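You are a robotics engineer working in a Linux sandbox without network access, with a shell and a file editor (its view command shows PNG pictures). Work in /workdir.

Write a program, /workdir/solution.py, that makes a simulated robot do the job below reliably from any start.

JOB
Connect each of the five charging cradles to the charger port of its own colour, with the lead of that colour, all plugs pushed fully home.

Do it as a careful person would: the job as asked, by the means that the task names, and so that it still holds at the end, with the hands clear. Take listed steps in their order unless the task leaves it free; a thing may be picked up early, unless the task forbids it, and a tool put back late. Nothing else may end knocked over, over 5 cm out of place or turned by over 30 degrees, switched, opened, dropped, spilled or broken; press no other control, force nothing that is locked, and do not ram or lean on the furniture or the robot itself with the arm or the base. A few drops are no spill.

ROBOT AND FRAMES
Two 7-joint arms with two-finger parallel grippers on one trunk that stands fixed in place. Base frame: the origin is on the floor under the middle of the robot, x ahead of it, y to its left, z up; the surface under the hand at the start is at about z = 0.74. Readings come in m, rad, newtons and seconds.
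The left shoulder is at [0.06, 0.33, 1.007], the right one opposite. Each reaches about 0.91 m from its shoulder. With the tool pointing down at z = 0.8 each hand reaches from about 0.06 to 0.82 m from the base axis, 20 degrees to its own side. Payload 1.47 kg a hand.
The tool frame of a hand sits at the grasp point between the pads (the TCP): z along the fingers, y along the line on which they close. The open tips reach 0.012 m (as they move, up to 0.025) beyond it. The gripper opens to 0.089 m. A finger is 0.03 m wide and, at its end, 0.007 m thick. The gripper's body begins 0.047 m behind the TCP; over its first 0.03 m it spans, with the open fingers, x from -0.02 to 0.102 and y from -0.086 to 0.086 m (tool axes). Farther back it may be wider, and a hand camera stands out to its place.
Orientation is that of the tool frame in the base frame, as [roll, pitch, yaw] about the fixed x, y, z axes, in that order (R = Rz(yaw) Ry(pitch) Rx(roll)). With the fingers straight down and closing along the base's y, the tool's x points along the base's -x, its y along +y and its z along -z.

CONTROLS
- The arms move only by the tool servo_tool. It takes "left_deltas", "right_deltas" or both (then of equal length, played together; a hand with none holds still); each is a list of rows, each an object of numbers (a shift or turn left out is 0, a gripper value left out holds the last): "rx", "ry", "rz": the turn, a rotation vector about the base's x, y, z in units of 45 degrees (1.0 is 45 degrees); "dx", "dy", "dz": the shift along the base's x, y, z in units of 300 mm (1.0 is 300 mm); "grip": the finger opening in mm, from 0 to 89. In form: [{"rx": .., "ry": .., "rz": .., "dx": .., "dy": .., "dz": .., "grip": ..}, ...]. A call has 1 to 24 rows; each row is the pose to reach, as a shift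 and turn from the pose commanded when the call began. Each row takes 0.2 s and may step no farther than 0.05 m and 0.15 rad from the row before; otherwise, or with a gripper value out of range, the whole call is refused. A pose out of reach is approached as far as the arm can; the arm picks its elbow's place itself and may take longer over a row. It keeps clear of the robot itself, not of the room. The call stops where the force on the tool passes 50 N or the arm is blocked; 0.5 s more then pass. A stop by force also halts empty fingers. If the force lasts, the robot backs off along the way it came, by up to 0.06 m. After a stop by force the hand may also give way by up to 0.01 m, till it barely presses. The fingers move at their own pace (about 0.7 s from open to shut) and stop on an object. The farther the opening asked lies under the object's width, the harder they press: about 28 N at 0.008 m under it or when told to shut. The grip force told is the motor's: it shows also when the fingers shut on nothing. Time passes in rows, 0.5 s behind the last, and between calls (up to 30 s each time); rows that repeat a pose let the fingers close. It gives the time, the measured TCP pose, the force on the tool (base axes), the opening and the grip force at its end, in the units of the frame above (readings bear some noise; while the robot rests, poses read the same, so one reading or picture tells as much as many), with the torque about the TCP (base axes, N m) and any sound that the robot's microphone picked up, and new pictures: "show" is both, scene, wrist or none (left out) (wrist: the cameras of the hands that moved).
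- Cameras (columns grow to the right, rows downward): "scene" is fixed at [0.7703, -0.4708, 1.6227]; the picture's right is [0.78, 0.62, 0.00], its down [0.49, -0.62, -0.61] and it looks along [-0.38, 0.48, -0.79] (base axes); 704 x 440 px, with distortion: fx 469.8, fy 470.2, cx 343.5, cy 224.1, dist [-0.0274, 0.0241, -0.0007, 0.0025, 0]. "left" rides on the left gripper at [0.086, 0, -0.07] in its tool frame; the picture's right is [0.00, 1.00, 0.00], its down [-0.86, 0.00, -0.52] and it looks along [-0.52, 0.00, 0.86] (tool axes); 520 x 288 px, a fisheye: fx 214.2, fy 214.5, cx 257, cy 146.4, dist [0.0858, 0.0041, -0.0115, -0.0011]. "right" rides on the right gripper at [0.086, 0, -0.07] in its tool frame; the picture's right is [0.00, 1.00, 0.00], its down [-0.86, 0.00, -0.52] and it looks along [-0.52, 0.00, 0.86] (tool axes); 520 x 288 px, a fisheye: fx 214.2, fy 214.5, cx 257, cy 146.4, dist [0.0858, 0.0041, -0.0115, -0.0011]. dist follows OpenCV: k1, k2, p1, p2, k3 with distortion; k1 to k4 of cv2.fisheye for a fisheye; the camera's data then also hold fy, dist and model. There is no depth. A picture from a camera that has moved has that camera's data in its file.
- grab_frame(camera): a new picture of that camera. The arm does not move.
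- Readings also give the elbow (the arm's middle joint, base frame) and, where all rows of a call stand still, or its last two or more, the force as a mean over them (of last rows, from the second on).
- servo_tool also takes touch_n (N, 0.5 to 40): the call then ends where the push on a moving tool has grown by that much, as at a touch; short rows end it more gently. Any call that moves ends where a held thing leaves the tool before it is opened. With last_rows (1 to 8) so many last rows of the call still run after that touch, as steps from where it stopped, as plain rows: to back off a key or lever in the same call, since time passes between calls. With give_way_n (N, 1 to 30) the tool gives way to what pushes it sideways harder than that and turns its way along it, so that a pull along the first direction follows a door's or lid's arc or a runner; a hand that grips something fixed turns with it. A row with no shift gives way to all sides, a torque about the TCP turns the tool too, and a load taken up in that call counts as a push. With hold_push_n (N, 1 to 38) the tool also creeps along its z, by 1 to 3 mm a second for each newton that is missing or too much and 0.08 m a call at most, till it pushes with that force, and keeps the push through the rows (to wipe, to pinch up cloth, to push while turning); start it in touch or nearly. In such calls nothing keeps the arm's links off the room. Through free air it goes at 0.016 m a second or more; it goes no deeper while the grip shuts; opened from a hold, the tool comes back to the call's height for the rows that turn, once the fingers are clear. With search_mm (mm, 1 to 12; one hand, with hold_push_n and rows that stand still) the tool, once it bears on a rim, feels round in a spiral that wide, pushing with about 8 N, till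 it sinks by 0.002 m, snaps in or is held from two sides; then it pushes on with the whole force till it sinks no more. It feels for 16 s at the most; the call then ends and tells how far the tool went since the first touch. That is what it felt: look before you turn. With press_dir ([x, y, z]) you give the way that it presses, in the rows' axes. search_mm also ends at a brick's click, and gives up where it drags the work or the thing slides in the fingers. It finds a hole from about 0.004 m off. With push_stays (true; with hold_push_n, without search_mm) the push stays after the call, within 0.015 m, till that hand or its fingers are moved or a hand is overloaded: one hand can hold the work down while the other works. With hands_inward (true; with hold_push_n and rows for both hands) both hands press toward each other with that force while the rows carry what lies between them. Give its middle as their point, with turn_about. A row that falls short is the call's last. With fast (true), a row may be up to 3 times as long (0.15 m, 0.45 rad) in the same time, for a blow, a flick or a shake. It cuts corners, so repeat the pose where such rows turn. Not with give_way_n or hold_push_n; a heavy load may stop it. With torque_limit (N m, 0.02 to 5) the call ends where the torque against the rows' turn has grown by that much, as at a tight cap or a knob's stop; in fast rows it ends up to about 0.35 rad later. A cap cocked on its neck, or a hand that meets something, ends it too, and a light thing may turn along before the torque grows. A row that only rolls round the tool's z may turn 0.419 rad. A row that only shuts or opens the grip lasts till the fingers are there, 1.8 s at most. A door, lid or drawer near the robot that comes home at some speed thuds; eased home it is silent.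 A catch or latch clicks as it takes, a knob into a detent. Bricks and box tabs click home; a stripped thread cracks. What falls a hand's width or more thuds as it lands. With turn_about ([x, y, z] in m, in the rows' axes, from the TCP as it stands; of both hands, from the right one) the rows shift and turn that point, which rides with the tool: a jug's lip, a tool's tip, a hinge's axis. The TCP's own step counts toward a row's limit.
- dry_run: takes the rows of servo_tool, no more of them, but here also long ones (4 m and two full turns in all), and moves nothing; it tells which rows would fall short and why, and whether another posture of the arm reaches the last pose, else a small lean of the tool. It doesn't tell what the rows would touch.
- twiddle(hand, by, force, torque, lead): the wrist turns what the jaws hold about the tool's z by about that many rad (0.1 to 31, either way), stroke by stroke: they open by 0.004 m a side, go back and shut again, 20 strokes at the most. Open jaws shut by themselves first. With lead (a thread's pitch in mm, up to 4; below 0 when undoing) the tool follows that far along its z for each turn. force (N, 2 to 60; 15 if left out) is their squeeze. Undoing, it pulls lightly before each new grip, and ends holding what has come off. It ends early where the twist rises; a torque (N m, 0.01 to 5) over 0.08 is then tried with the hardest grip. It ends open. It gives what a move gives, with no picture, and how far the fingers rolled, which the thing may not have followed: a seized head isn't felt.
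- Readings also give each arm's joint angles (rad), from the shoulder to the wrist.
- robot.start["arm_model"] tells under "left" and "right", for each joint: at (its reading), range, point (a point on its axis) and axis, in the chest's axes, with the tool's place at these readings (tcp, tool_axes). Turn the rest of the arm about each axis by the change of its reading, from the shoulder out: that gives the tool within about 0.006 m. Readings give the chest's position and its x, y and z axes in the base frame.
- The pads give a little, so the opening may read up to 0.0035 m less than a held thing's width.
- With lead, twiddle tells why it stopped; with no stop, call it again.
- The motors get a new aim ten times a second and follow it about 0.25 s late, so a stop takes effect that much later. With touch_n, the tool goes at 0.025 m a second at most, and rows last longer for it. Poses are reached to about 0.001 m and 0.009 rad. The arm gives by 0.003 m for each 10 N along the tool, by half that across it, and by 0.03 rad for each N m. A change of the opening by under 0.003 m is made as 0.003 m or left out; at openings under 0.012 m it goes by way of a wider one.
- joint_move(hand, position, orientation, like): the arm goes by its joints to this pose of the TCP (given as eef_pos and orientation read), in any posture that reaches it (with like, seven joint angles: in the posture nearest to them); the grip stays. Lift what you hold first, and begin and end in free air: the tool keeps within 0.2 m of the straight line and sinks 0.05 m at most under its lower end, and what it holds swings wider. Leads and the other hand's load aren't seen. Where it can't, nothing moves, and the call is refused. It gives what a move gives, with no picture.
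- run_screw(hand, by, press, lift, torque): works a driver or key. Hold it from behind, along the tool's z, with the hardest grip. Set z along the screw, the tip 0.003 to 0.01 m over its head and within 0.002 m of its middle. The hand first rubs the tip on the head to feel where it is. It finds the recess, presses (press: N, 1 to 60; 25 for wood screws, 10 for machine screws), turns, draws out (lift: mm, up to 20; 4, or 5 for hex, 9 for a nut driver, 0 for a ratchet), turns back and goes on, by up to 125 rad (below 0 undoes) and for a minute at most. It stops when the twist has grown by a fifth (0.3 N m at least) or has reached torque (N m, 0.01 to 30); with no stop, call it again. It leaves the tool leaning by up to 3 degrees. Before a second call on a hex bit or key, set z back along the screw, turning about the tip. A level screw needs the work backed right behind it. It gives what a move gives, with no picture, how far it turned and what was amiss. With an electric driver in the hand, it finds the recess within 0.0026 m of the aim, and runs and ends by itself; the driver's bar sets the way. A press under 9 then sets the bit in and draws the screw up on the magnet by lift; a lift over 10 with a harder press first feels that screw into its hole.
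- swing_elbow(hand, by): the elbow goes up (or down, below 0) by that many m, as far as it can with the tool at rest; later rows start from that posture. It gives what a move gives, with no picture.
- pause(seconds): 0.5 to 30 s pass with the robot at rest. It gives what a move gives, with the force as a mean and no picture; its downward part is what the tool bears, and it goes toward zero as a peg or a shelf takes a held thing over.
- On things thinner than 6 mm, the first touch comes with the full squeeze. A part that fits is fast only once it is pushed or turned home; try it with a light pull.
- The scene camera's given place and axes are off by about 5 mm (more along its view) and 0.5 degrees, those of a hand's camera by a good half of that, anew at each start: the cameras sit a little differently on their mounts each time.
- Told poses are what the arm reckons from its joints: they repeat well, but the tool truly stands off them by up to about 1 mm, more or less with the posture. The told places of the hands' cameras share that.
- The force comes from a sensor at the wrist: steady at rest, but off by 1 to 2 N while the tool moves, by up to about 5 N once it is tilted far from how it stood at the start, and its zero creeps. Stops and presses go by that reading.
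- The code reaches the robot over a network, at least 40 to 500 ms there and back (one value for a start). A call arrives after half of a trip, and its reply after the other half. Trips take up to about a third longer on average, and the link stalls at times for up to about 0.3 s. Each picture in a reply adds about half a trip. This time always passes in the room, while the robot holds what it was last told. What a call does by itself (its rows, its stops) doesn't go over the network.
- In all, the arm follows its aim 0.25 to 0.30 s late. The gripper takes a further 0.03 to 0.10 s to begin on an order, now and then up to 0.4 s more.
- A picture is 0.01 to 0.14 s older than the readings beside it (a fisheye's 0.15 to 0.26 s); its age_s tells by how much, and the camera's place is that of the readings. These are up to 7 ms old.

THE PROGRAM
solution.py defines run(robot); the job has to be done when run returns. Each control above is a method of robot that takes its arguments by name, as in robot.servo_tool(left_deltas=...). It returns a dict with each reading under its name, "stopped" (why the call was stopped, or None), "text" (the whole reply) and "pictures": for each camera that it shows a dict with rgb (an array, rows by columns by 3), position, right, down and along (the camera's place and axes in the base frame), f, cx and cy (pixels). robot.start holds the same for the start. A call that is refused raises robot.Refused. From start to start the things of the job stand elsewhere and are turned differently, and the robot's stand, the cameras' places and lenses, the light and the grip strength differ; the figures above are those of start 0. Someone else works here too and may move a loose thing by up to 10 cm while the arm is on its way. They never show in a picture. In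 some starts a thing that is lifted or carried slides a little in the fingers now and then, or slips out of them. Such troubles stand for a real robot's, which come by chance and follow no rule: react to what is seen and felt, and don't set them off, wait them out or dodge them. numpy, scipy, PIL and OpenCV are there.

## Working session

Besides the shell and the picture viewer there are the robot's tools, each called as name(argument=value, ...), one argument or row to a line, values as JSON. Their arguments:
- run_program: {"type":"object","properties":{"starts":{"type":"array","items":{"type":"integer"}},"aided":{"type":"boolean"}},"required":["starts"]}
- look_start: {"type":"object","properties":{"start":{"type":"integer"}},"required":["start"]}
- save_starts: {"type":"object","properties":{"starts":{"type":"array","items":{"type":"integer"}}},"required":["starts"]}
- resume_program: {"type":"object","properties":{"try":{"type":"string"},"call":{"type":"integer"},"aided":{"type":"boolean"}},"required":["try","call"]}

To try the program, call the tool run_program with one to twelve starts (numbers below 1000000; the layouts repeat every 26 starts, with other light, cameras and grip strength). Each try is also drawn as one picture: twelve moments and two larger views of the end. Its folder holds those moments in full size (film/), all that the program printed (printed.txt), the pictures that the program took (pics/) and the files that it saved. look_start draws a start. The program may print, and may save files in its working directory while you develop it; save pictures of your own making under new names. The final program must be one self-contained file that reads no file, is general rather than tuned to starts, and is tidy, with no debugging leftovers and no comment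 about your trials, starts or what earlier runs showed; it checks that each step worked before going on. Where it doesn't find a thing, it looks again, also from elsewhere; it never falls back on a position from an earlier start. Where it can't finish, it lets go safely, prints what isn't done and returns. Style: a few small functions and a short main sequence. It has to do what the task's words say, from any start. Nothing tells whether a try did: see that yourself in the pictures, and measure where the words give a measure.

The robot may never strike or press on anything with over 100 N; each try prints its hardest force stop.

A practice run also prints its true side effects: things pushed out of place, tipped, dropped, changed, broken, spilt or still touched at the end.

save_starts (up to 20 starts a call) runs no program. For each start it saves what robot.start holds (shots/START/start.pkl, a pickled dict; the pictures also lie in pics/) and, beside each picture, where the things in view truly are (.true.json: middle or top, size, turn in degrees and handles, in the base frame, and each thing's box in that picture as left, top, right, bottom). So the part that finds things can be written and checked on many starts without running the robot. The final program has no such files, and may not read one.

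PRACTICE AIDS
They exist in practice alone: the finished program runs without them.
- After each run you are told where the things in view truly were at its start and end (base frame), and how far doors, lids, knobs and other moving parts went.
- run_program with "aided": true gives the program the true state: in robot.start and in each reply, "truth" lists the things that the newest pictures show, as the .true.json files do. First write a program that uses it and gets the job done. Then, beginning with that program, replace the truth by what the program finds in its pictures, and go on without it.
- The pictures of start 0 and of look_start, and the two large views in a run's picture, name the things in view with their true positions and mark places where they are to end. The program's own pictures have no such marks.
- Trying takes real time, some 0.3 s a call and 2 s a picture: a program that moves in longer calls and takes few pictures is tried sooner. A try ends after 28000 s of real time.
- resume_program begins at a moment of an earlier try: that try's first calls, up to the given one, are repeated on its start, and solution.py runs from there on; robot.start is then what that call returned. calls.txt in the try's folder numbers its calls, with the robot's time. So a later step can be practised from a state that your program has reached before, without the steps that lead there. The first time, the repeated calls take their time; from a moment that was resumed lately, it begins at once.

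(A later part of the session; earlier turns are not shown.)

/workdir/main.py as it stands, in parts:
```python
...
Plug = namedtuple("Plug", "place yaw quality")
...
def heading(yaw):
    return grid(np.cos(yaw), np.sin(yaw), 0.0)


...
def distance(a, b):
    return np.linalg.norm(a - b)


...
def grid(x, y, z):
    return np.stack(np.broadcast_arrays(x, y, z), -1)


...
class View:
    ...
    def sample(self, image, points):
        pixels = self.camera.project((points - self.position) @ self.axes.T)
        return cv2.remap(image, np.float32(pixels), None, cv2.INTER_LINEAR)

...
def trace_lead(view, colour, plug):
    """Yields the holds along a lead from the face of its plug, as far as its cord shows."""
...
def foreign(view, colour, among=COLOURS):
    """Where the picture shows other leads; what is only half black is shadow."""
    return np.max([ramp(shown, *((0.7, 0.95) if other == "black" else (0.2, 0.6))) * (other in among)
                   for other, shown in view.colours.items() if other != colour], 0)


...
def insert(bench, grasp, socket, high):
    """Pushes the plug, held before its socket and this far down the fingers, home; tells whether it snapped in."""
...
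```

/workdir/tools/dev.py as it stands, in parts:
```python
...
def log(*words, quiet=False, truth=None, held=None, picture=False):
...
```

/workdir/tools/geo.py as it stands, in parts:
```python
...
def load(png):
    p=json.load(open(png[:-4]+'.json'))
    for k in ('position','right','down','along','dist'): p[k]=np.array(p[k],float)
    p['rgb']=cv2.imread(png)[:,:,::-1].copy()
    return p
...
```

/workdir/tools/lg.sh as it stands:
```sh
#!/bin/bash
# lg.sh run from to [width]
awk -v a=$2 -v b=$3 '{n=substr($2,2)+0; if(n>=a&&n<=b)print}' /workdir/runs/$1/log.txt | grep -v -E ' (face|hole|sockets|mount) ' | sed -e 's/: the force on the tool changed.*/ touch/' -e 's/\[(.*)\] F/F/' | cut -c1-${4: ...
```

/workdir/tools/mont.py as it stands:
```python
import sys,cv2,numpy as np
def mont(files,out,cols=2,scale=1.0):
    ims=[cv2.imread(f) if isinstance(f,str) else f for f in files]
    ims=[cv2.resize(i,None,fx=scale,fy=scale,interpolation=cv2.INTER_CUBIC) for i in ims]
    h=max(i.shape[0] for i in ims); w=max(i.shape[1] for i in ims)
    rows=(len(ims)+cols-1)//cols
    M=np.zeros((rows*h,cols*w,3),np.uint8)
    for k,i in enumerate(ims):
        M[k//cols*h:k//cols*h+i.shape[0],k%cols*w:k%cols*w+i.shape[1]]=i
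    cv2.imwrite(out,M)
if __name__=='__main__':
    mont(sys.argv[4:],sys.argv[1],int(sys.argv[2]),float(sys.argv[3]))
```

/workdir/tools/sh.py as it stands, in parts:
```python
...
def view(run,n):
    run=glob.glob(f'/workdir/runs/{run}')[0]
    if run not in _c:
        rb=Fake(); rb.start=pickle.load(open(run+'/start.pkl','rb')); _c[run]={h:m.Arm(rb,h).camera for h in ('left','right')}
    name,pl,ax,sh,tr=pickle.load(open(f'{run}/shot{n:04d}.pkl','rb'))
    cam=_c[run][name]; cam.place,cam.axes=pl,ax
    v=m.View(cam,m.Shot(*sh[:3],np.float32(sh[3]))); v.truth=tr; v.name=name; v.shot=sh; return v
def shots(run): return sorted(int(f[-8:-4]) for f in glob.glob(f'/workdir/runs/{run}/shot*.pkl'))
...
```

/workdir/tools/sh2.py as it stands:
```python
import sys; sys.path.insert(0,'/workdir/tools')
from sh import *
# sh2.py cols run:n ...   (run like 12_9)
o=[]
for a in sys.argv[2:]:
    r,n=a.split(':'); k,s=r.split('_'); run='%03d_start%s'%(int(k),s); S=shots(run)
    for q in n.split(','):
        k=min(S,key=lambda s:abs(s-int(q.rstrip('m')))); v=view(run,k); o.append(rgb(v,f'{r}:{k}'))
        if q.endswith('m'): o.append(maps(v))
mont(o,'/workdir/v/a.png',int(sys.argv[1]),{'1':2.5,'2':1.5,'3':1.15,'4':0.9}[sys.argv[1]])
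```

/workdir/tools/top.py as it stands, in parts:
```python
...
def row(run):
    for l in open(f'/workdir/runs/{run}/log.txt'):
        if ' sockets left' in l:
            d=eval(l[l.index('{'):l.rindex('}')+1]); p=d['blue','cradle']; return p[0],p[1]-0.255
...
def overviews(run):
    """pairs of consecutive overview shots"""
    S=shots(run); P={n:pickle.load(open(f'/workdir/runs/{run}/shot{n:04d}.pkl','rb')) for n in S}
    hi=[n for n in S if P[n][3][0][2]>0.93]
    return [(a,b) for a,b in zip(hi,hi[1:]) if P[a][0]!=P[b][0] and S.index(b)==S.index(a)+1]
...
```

View /workdir/v/a.png

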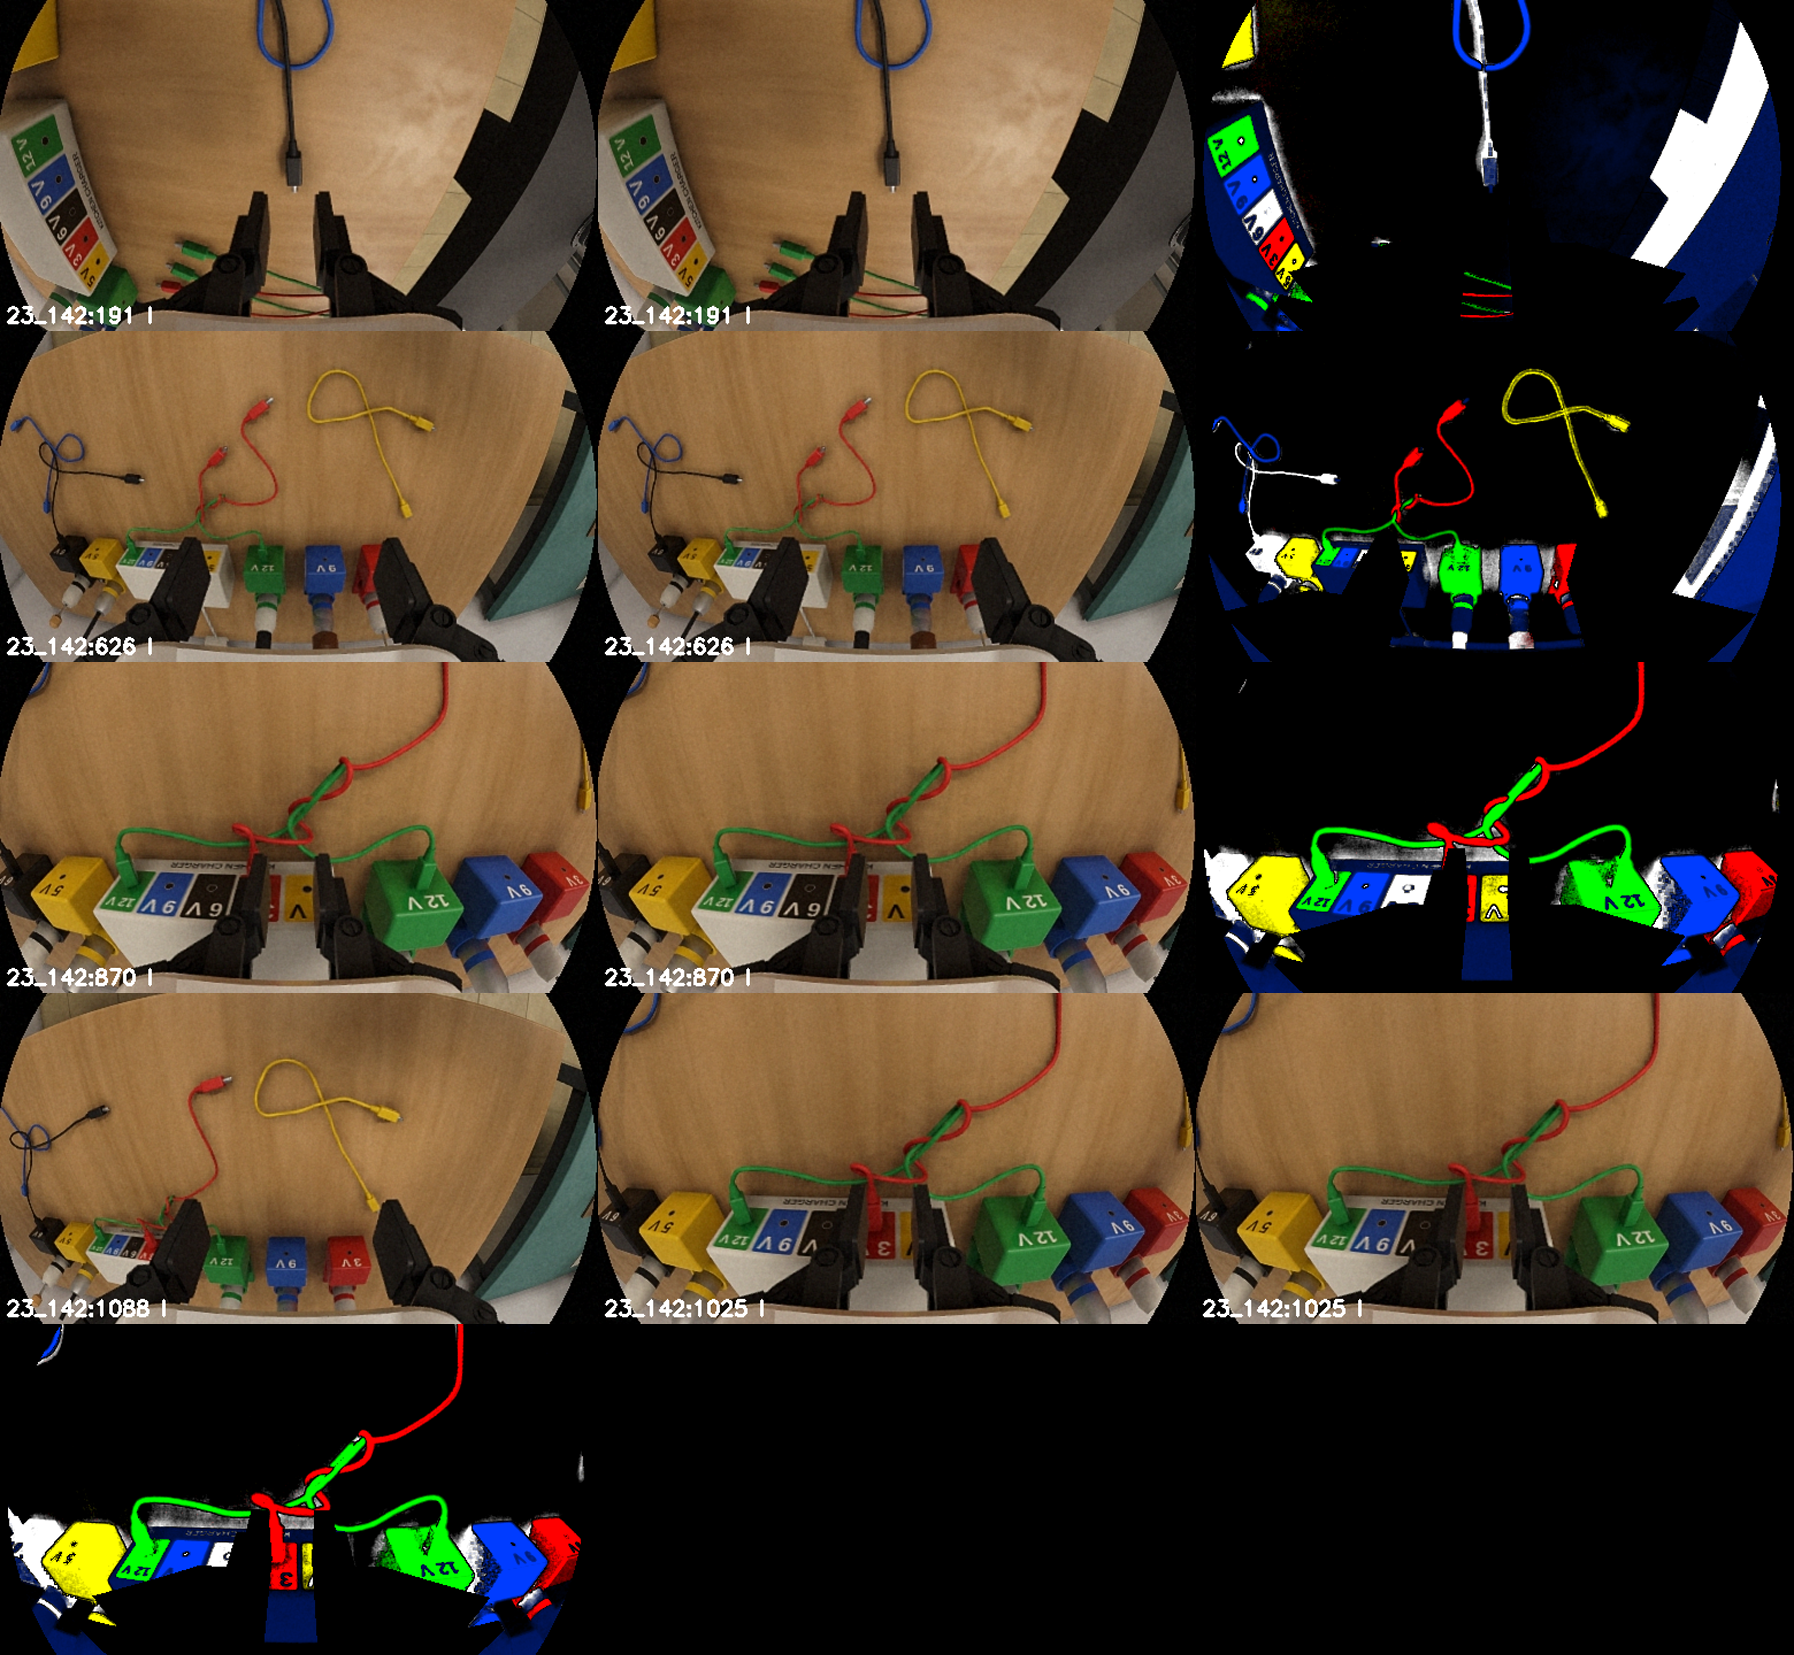

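```bash
cd /workdir; tools/lg.sh 023_start142 590 760 250 | grep -E "plugs red|MOVE|inspect|plugs black" | cut -c1-230; ls tools; python tools/sh2.py 3 23_142:623,623m,698,698m,668,668m
```

```text
1197.6 #595 plugs red ['(0.4524 0.1150 125d q0.98)', '(0.3870 0.1751 130d q0.97)'] | TRUE (0.4028 0.1546 0.747 -53d t90) (0.4637 0.0953 0.748 -48d t100)
1197.6 #595 plugs black ['(0.4863 -0.0261 82d q0.91)'] | TRUE (0.6130 -0.2550 0.776 0d t90) (0.4866 -0.0281 0.746 83d t90)
1197.6 #595 MOVE black port (0.4863 -0.0261 82d q0.91) [0.417 0.    0.776] True None
1207.0 #599 inspect left ['(0.4901 -0.0336 79d q0.76)'] | TRUE (0.6130 -0.2550 0.776 0d t90) (0.4866 -0.0281 0.746 83d t90)
1213.1 #603 inspect left ['(0.4909 -0.0392 76d q0.77)'] | TRUE (0.6130 -0.2550 0.776 0d t90) (0.4866 -0.0281 0.746 83d t90)
1239.1 #619 plugs red ['(0.4523 0.1150 124d q0.97)', '(0.3872 0.1751 131d q0.96)'] | TRUE (0.4028 0.1546 0.747 -53d t90) (0.4637 0.0953 0.748 -48d t100)
1239.1 #619 plugs black ['(0.4866 -0.0256 82d q0.91)'] | TRUE (0.6130 -0.2550 0.776 0d t90) (0.4866 -0.0281 0.746 83d t90)
1239.1 #619 MOVE red cradle (0.3872 0.1751 131d q0.96) [0.397 0.078 0.776] True None
1247.6 #622 inspect left [] | TRUE (0.4028 0.1546 0.747 -53d t90) (0.4637 0.0953 0.748 -48d t100)
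1259.5 #629 plugs red ['(0.4527 0.1153 125d q0.97)', '(0.3871 0.1747 131d q0.76)'] | TRUE (0.4028 0.1546 0.747 -53d t90) (0.4637 0.0953 0.748 -48d t100)
1259.5 #629 plugs black ['(0.4865 -0.0260 82d q0.92)'] | TRUE (0.6130 -0.2550 0.776 0d t90) (0.4866 -0.0281 0.746 83d t90)
1259.5 #629 MOVE black port (0.4865 -0.0260 82d q0.92) [0.417 0.    0.776] True None
1269.0 #633 inspect left ['(0.4865 -0.0266 99d q0.88)'] | TRUE (0.6130 -0.2550 0.776 0d t90) (0.4866 -0.0281 0.746 83d t90)
1275.3 #637 inspect left ['(0.4925 -0.0280 65d q0.83)'] | TRUE (0.6130 -0.2550 0.776 0d t90) (0.4866 -0.0281 0.746 83d t90)
1281.6 #641 inspect left ['(0.4904 -0.0341 78d q0.74)'] | TRUE (0.6130 -0.2550 0.776 0d t90) (0.4866 -0.0281 0.746 83d t90)
1328.5 #664 plugs red ['(0.4524 0.1155 124d q0.98)', '(0.3873 0.1750 130d q0.76)'] | TRUE (0.4028 0.1546 0.747 -53d t90) (0.4637 0.0953 0.748 -48d t100)
1328.5 #664 plugs black ['(0.3924 0.0191 104d q0.88)'] | TRUE (0.6130 -0.2550 0.776 0d t90) (0.3997 0.0187 0.746 64d t90)
1328.5 #664 MOVE black port (0.3924 0.0191 104d q0.88) [0.417 0.    0.776] True None
1337.0 #668 inspect left [] | TRUE (0.6130 -0.2550 0.776 0d t90) (0.3997 0.0187 0.746 64d t90)
1393.2 #694 plugs red ['(0.4531 0.1160 125d q0.98)', '(0.3864 0.1749 131d q0.76)'] | TRUE (0.4028 0.1546 0.747 -53d t90) (0.4637 0.0953 0.748 -48d t100)
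1393.2 #694 plugs black ['(0.3998 0.0123 96d q0.64)', '(0.5519 0.0609 -59d q0.62)', '(0.4243 -0.1966 -99d q0.59)'] | TRUE (0.6130 -0.2550 0.776 0d t90) (0.3997 0.0187 0.746 64d t90)
1393.2 #694 MOVE red cradle (0.3864 0.1749 131d q0.76) [0.397 0.078 0.776] True None
1402.1 #697 inspect left [] | TRUE (0.4028 0.1546 0.747 -53d t90) (0.4637 0.0953 0.748 -48d t100)
1457.8 #723 plugs red ['(0.4523 0.1150 125d q0.98)'] | TRUE (0.4028 0.1546 0.747 -53d t90) (0.4637 0.0953 0.748 -48d t100)
1457.8 #723 plugs black ['(0.3937 0.0202 100d q0.66)'] | TRUE (0.6130 -0.2550 0.776 0d t90) (0.3997 0.0187 0.746 64d t90)
1457.8 #723 MOVE black port (0.3937 0.0202 100d q0.66) [0.417 0.    0.776] True None
1468.5 #727 inspect left [] | TRUE (0.6130 -0.2550 0.776 0d t90) (0.3997 0.0187 0.746 64d t90)
1524.3 #753 plugs red ['(0.4527 0.1150 125d q0.98)'] | TRUE (0.4028 0.1546 0.747 -53d t90) (0.4637 0.0953 0.748 -48d t100)
1524.3 #753 plugs black ['(0.4334 -0.1719 54d q0.62)', '(0.6999 -0.3177 57d q0.59)'] | TRUE (0.6130 -0.2550 0.776 0d t90) (0.3997 0.0187 0.746 64d t90)
1524.3 #753 MOVE red port (0.4527 0.1150 125d q0.98) [0.417 0.038 0.776] True None
1532.5 #756 inspect left ['(0.4459 0.1162 131d q0.95)'] | TRUE (0.4028 0.1546 0.747 -53d t90) (0.4637 0.0953 0.748 -48d t100)
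__pycache__
cands.py
cands0.pkl
cands1.pkl
cands2.pkl
colstat.py
crops.py
dev.py
ed.py
edges.py
fan.py
fan2.py
fan3.py
feats.py
feats0.pkl
feats1.pkl
fing.py
fiteval.py
geo.py
hard.py
hard0.pkl
hard1.pkl
hardres.py
hardview.py
holds.py
kin.py
lg.sh
lib.py
main_v1.py
main_v2.py
main_v3.py
main_v4.py
main_v5.py
main_v6.py
mont.py
mounts.pkl
res.py
resume.py
sh.py
sh2.py
t1.py
t2.py
t3.py
t4.py
t5.py
top.py
vis0.py
```

View /workdir/v/a.png

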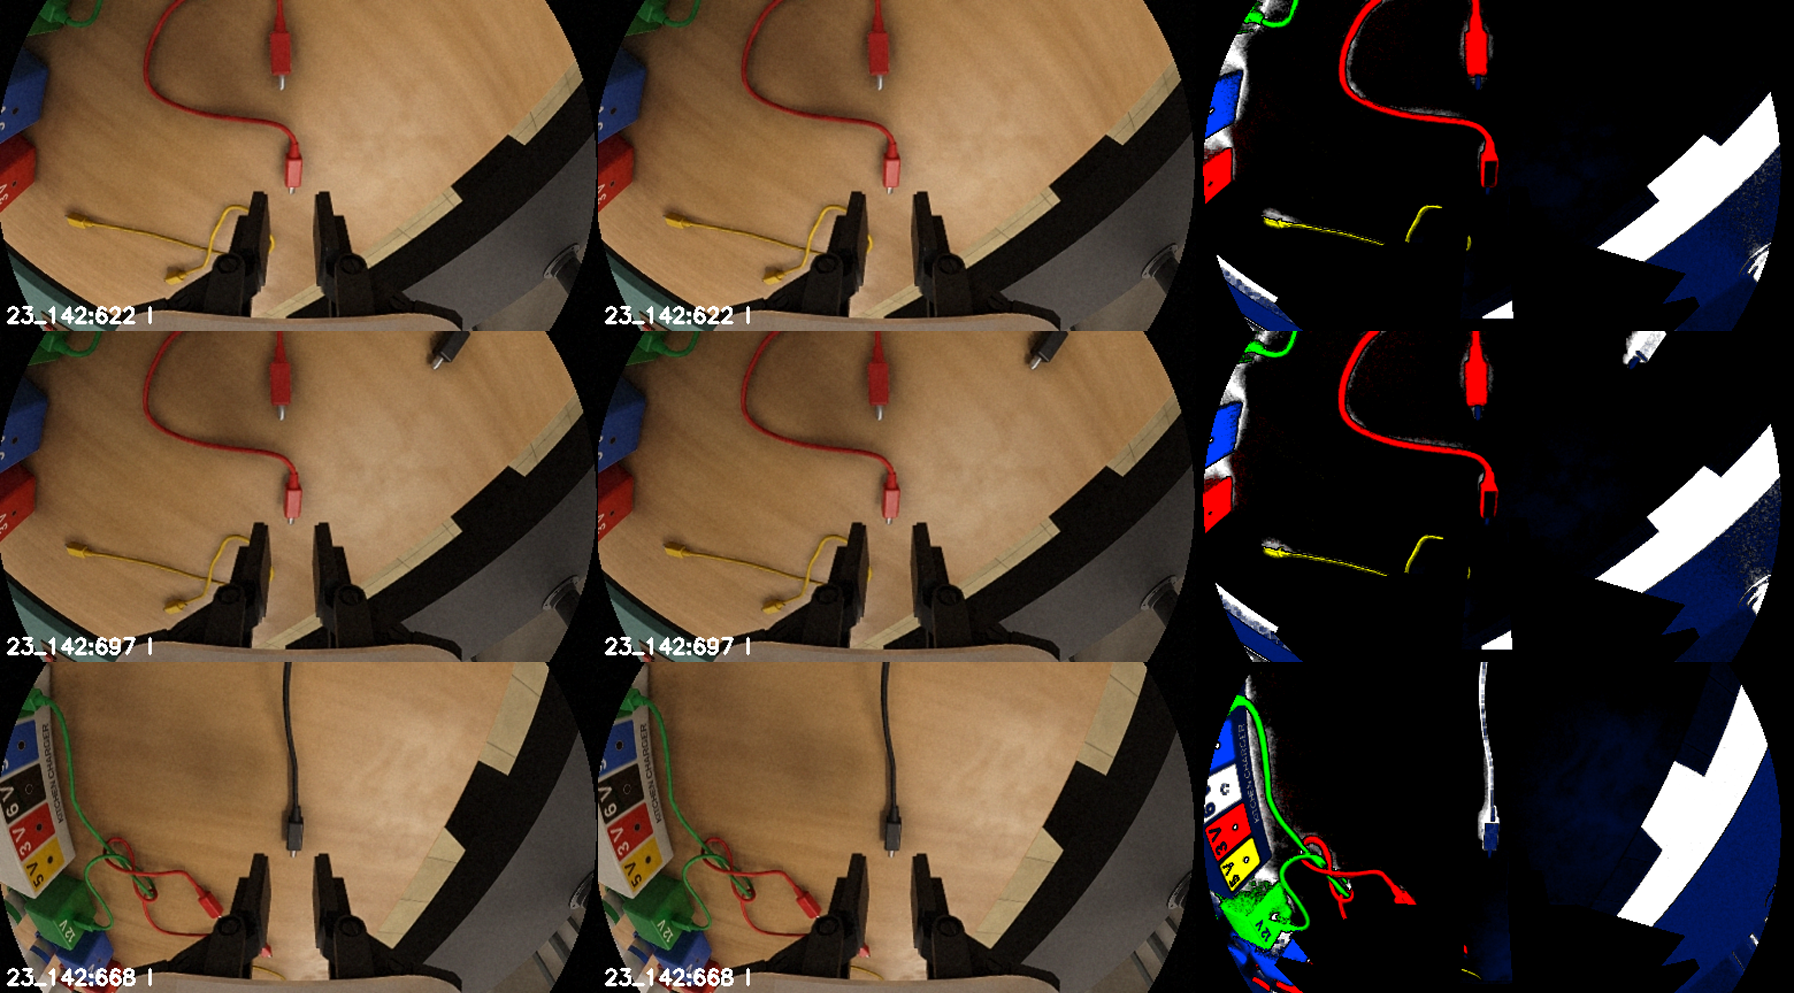

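```bash
cd /workdir; cat > tools/glare.py <<'E'
import sys; sys.path.insert(0,'/workdir/tools')
from sh import *
import os
part=int(sys.argv[1]); out=[]
runs=sorted(r for r in os.listdir('/workdir/runs') if r[:3] in('015','018','021','023'))
for run in runs[part::2]:
    S=shots(run)
    for n in S[12::2][:40]:
        try: v=view(run,n)
        except Exception as e: continue
        if not v.truth: continue
        table = m.grid(np.arange(0.36, 0.7, 0.003)[:, None], np.arange(-0.55, 0.55, 0.003), m.TABLE)
        px = v.sample(v.rgb, table)[v.sample(v.clear, table) > 0.99]
        wood = np.median(px[px[:, 0] >= 1.3 * px[:, 2]], axis=0)
        for t in v.truth:
            if t['name'].endswith('plug') and abs(t['centre'][2]-0.746)<0.001:
                p=np.array(t['centre'])+[0,0,0.006]; d=m.distance(p,v.position)
                P=p+m.grid(np.arange(-1,2)[:,None]*0.0015,np.arange(-1,2)*0.0015,0)
                if v.sample(v.clear,P).min()<0.99 or d>0.42: continue
                col=t['name'].split()[0]
                a=np.arange(24)*np.pi/12; R=(p-[0,0,0.012]+0.035*m.heading(a))[None]
                ring=np.median(v.sample(v.rgb,R)[0],0)
                out.append((run,n,col,d,wood,v.sample(v.rgb,P).mean((0,1)),ring,v.sample(v.colours[col],P).mean(),p))
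pickle.dump(out,open(f'/workdir/tools/glare{part}.pkl','wb'))
E
export OMP_NUM_THREADS=1 OPENBLAS_NUM_THREADS=1; time (python tools/glare.py 0 & python tools/glare.py 1; wait)
python - <<'E'
import pickle,numpy as np
np.set_printoptions(suppress=True,precision=2,linewidth=200)
D=pickle.load(open('/workdir/tools/glare0.pkl','rb'))+pickle.load(open('/workdir/tools/glare1.pkl','rb'))
for c in ('red','green','blue','yellow','black'):
    d=[x for x in D if x[2]==c]; v=np.array([x[7] for x in d])
    print(c,len(d),'<0.6:',(v<0.6).mean().round(3),'<0.3',(v<0.3).mean().round(3))
E
```

```text
red 906 <0.6: 0.017 <0.3 0.008
green 943 <0.6: 0.001 <0.3 0.0
blue 1055 <0.6: 0.005 <0.3 0.004
yellow 1161 <0.6: 0.025 <0.3 0.003
black 595 <0.6: 0.029 <0.3 0.007
real	1m28.514s
user	2m40.218s
sys	0m6.370s
```

```bash
cd /workdir; python - <<'E'
import pickle,numpy as np,cv2
np.set_printoptions(suppress=True,precision=2,linewidth=200)
D=pickle.load(open('/workdir/tools/glare0.pkl','rb'))+pickle.load(open('/workdir/tools/glare1.pkl','rb'))
for c in ('red','yellow','black'):
    d=sorted([x for x in D if x[2]==c],key=lambda x:x[7])
    for x in d[:14]: print(c,x[0][1:3]+'_'+x[0][9:],x[1],'%.2f'%x[3],'wood',x[4].round(),'px',x[5].round(),'ring',x[6].round(),'ratio',x[5]/x[4],'map %.2f'%x[7])
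img=np.full((900,1800,3),255,np.uint8); C=dict(red=(0,0,255),green=(0,160,0),blue=(255,0,0),yellow=(0,200,230),black=(0,0,0))
for x in D:
    for px,col in ((x[5],C[x[2]]),(x[6],(140,170,200))):
        r=px/x[4]; s=r.sum(); cv2.circle(img,(int(900*r[0]/s*1.3),int(900-900*r[2]/s*1.2)),2,col,-1)
        cv2.circle(img,(900+int(900*r[0]/2.5),int(900-900*r[2]/3.5)),2,col,-1)
cv2.imwrite('v/a.png',img)
E
```

```text
red 18_26 285 0.24 wood [185. 141.  93.] px [56. 75. 32.] ring [183. 141.  92.] ratio [0.3  0.53 0.34] map 0.01
red 21_52 273 0.21 wood [169. 129.  87.] px [202. 115. 108.] ring [182. 150. 114.] ratio [1.19 0.89 1.25] map 0.09
red 21_27 270 0.39 wood [137.  95.  51.] px [75. 52. 19.] ring [148. 104.  57.] ratio [0.55 0.55 0.37] map 0.12
red 23_118 160 0.17 wood [152. 111.  61.] px [76. 94. 41.] ring [152. 111.  62.] ratio [0.5  0.85 0.67] map 0.16
red 21_27 303 0.17 wood [120.  84.  46.] px [96. 87. 42.] ring [153. 110.  66.] ratio [0.79 1.04 0.91] map 0.16
red 21_27 423 0.37 wood [131.  91.  48.] px [113.  79.  41.] ring [158. 110.  63.] ratio [0.86 0.87 0.85] map 0.19
red 21_52 217 0.32 wood [180. 132.  84.] px [131.  95.  52.] ring [179. 128.  78.] ratio [0.73 0.72 0.61] map 0.23
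red 21_52 315 0.33 wood [192. 140.  90.] px [141. 101.  54.] ring [203. 150.  96.] ratio [0.73 0.72 0.6 ] map 0.32
red 21_27 433 0.16 wood [139.  97.  55.] px [99. 90. 43.] ring [151. 110.  59.] ratio [0.71 0.92 0.78] map 0.34
red 23_118 154 0.33 wood [142. 103.  56.] px [101.  63.  28.] ring [149. 108.  60.] ratio [0.71 0.62 0.5 ] map 0.39
red 21_52 224 0.18 wood [182. 135.  92.] px [123.  96.  51.] ring [165. 111.  70.] ratio [0.68 0.71 0.56] map 0.40
red 18_26 285 0.24 wood [185. 141.  93.] px [231. 110.  99.] ring [213. 173. 129.] ratio [1.25 0.78 1.07] map 0.40
red 21_90 328 0.39 wood [139. 102.  55.] px [172.  80.  57.] ring [158. 121.  75.] ratio [1.24 0.79 1.04] map 0.41
red 23_116 74 0.27 wood [110.  83.  48.] px [140.  68.  46.] ring [129.  98.  58.] ratio [1.27 0.82 0.96] map 0.48
yellow 15_17 264 0.30 wood [139. 104.  60.] px [107.  44.  12.] ring [129.  94.  54.] ratio [0.76 0.42 0.21] map 0.00
yellow 18_35 317 0.27 wood [163. 123.  77.] px [106.  30.   6.] ring [137.  94.  55.] ratio [0.65 0.25 0.07] map 0.00
yellow 23_127 196 0.30 wood [180. 136.  84.] px [195. 150.  75.] ring [180. 135.  83.] ratio [1.08 1.11 0.89] map 0.11
yellow 23_127 196 0.26 wood [180. 136.  84.] px [195. 152.  66.] ring [169. 126.  77.] ratio [1.08 1.12 0.78] map 0.26
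yellow 21_52 273 0.42 wood [169. 129.  87.] px [196. 160.  72.] ring [172. 137.  87.] ratio [1.16 1.24 0.83] map 0.31
yellow 23_116 90 0.26 wood [128.  95.  53.] px [189. 153.  55.] ring [158. 122.  74.] ratio [1.47 1.61 1.04] map 0.33
yellow 23_118 81 0.30 wood [142.  99.  54.] px [174. 131.  46.] ring [139. 100.  47.] ratio [1.23 1.32 0.86] map 0.34
yellow 23_121 292 0.39 wood [164. 123.  74.] px [227. 183.  68.] ring [193. 148.  80.] ratio [1.38 1.49 0.92] map 0.39
yellow 21_52 472 0.19 wood [194. 143.  96.] px [246. 199.  81.] ring [202. 156. 114.] ratio [1.27 1.39 0.85] map 0.40
yellow 21_36 466 0.15 wood [158. 116.  69.] px [241. 200.  72.] ring [187. 139.  90.] ratio [1.53 1.73 1.04] map 0.41
yellow 21_94 162 0.39 wood [149. 113.  68.] px [194. 152.  56.] ring [151. 114.  59.] ratio [1.3  1.35 0.83] map 0.42
yellow 23_116 556 0.21 wood [116.  83.  46.] px [176. 141.  47.] ring [129.  98.  59.] ratio [1.52 1.69 1.  ] map 0.43
yellow 18_26 285 0.38 wood [185. 141.  93.] px [229. 185.  72.] ring [177. 135.  87.] ratio [1.24 1.31 0.77] map 0.47
yellow 23_121 292 0.36 wood [164. 123.  74.] px [221. 179.  61.] ring [166. 124.  72.] ratio [1.34 1.45 0.83] map 0.48
black 18_34 362 0.17 wood [121.  91.  54.] px [68. 64. 57.] ring [141. 110.  77.] ratio [0.56 0.7  1.06] map 0.07
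black 21_60 354 0.17 wood [142. 116.  72.] px [74. 76. 71.] ring [157. 133.  95.] ratio [0.52 0.66 0.98] map 0.12
black 23_142 191 0.18 wood [127.  93.  53.] px [54. 49. 44.] ring [165. 122.  77.] ratio [0.43 0.53 0.83] map 0.13
black 15_18 126 0.39 wood [150. 111.  71.] px [97. 77. 57.] ring [136. 101.  65.] ratio [0.65 0.69 0.8 ] map 0.23
black 15_23 126 0.38 wood [157. 117.  76.] px [95. 75. 56.] ring [151. 114.  75.] ratio [0.6  0.64 0.73] map 0.34
black 15_16 155 0.30 wood [130.  97.  54.] px [52. 46. 38.] ring [139. 106.  62.] ratio [0.4  0.47 0.71] map 0.37
black 23_142 439 0.32 wood [132. 101.  60.] px [42. 41. 38.] ring [135. 103.  62.] ratio [0.32 0.4  0.63] map 0.43
black 18_42 242 0.35 wood [130.  92.  52.] px [24. 31. 19.] ring [140. 102.  58.] ratio [0.18 0.33 0.36] map 0.44
black 23_142 445 0.36 wood [135. 104.  62.] px [46. 44. 41.] ring [143. 107.  65.] ratio [0.34 0.42 0.66] map 0.48
black 23_142 296 0.32 wood [149. 114.  67.] px [46. 44. 42.] ring [168. 132.  84.] ratio [0.31 0.38 0.62] map 0.48
black 23_142 315 0.32 wood [138. 106.  63.] px [43. 41. 39.] ring [153. 120.  76.] ratio [0.31 0.39 0.62] map 0.50
black 23_142 201 0.32 wood [138. 106.  62.] px [42. 41. 38.] ring [156. 123.  78.] ratio [0.3  0.38 0.61] map 0.53
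black 23_142 389 0.32 wood [129.  99.  58.] px [39. 38. 35.] ring [143. 113.  71.] ratio [0.3  0.38 0.61] map 0.55
black 15_22 83 0.29 wood [159. 116.  69.] px [81. 64. 48.] ring [152. 113.  66.] ratio [0.51 0.55 0.7 ] map 0.56
```

View /workdir/v/a.png

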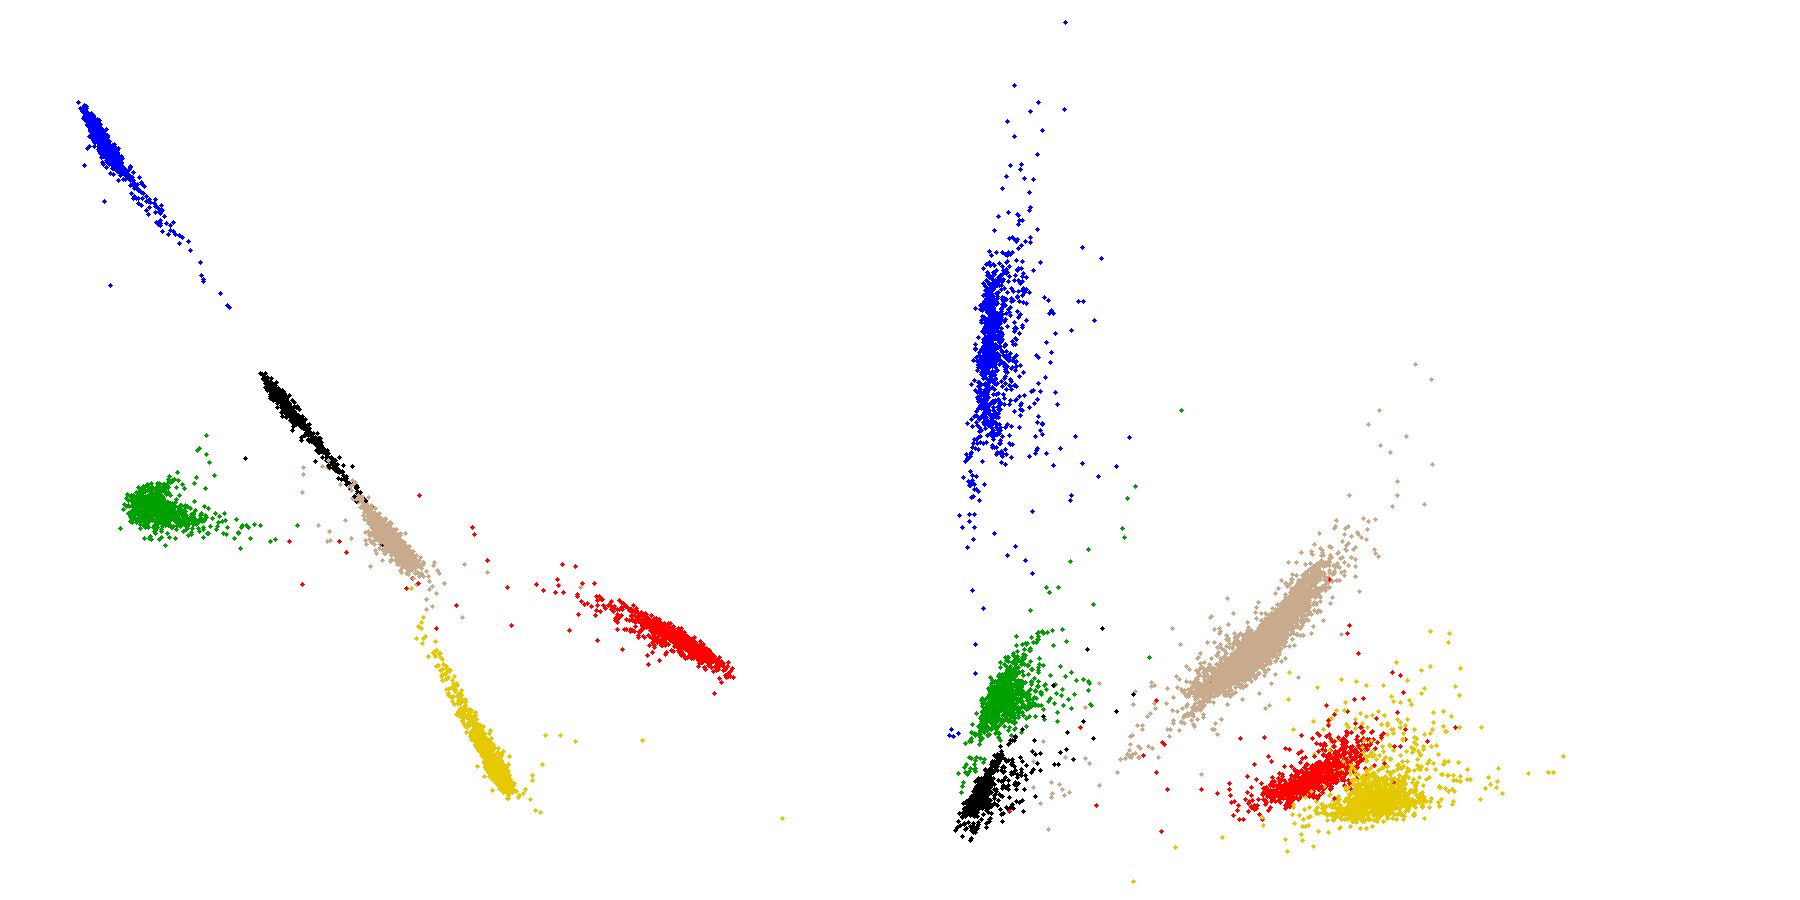

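```bash
cd /workdir; cat > tools/pin.py <<'E'
import sys; sys.path.insert(0,'/workdir/tools')
from top import *
import os
def under(view,colour,plug,among):
    hidden = m.foreign(view, colour) if colour == "black" else view.clear - view.colours[colour]
    tied = hidden * (cv2.dilate(m.foreign(view, colour, among), np.ones((3, 3))) > 0.5)
    tr=list(m.trace_lead(view, colour, plug))
    v=np.array([view.sample(tied,(p-0.003*m.UP)[None,None])[0,0] for b,p,_ in tr if b>0.03])
    return (v.max(),0.032+0.002*v.argmax(),tr[-1].back) if len(v) else (0,0,0)
runs=sorted((r for r in os.listdir('/workdir/runs') if r[:3] in('018','021','023')),key=lambda r:int(r[9:])%26)
for run in runs:
    face,c=row(run); V=[view(run,n) for n in overviews(run)[0]]
    L=[l for l in open(f'/workdir/runs/{run}/log.txt') if ' plugs ' in l][:5]; out=[]
    for l in L:
        col=l.split()[3]
        for q in re.findall(r"'\(([-\d.]+) ([-\d.]+) ([-\d]+)d q",l)[:2]:
            p=m.Plug(np.array([float(q[0]),float(q[1]),m.PLUG_Z]),np.radians(float(q[2])),1)
            v=min(V,key=lambda v:m.distance(v.position,p.place)); u=under(v,col,p,m.COLOURS)
            if u[0]>0.3: out.append('%s(%.2f):%.2f@%.0f'%(col[:3],p.place[1],u[0],1000*u[1]))
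    print(int(run[9:])%26,run[1:3]+'_'+run[9:],' '.join(out))
E
python tools/pin.py; python tools/top.py 3 21_52:80 21_54:80 21_60:80 21_90:80 21_94:80 23_118:80 23_127:80 23_128:80 21_27:80 21_36:80 23_125:80 23_126:80
```

```text
0 18_26 gre(0.12):1.00@134 gre(0.08):0.97@152 yel(0.35):1.00@146
0 21_52 gre(0.12):1.00@132 gre(0.08):0.99@152 yel(0.35):1.00@146
1 21_27 red(0.01):1.00@114 gre(-0.01):1.00@80
2 18_28 bla(-0.09):1.00@164
2 21_54 bla(-0.09):1.00@164
3 18_29 
4 18_30 
5 21_31 red(0.23):1.00@112
6 18_32 
7 18_33 
8 21_60 red(0.16):1.00@140 yel(0.27):1.00@168 yel(0.31):1.00@142 bla(-0.09):1.00@158
8 18_34 red(0.16):1.00@140 yel(0.27):0.94@168 yel(0.31):1.00@140 bla(-0.08):1.00@158
9 18_35 red(0.21):1.00@140
10 21_36 
11 21_37 
12 21_64 red(0.14):1.00@106 gre(0.05):0.91@168
12 21_90 red(0.15):1.00@108
12 18_38 red(0.14):1.00@106
12 23_116 red(0.14):1.00@104 gre(0.05):1.00@168
12 23_142 red(0.15):1.00@106 gre(0.06):0.91@168
13 18_39 yel(0.36):0.36@146
14 23_118 
15 21_41 
16 21_68 bla(-0.17):1.00@152 bla(-0.13):1.00@106
16 18_42 bla(-0.13):1.00@106 bla(-0.18):1.00@150
16 18_16 bla(-0.18):1.00@148 bla(-0.13):1.00@106
16 21_94 bla(-0.13):1.00@106 bla(-0.17):1.00@148
17 23_121 
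18 23_122 
19 23_123 
20 23_124 
21 23_125 gre(-0.04):1.00@112
22 23_126 red(0.23):1.00@144
23 23_127 gre(0.11):1.00@150
24 23_128 gre(-0.02):1.00@162 yel(0.21):1.00@88 yel(0.25):1.00@142
25 23_129 
```

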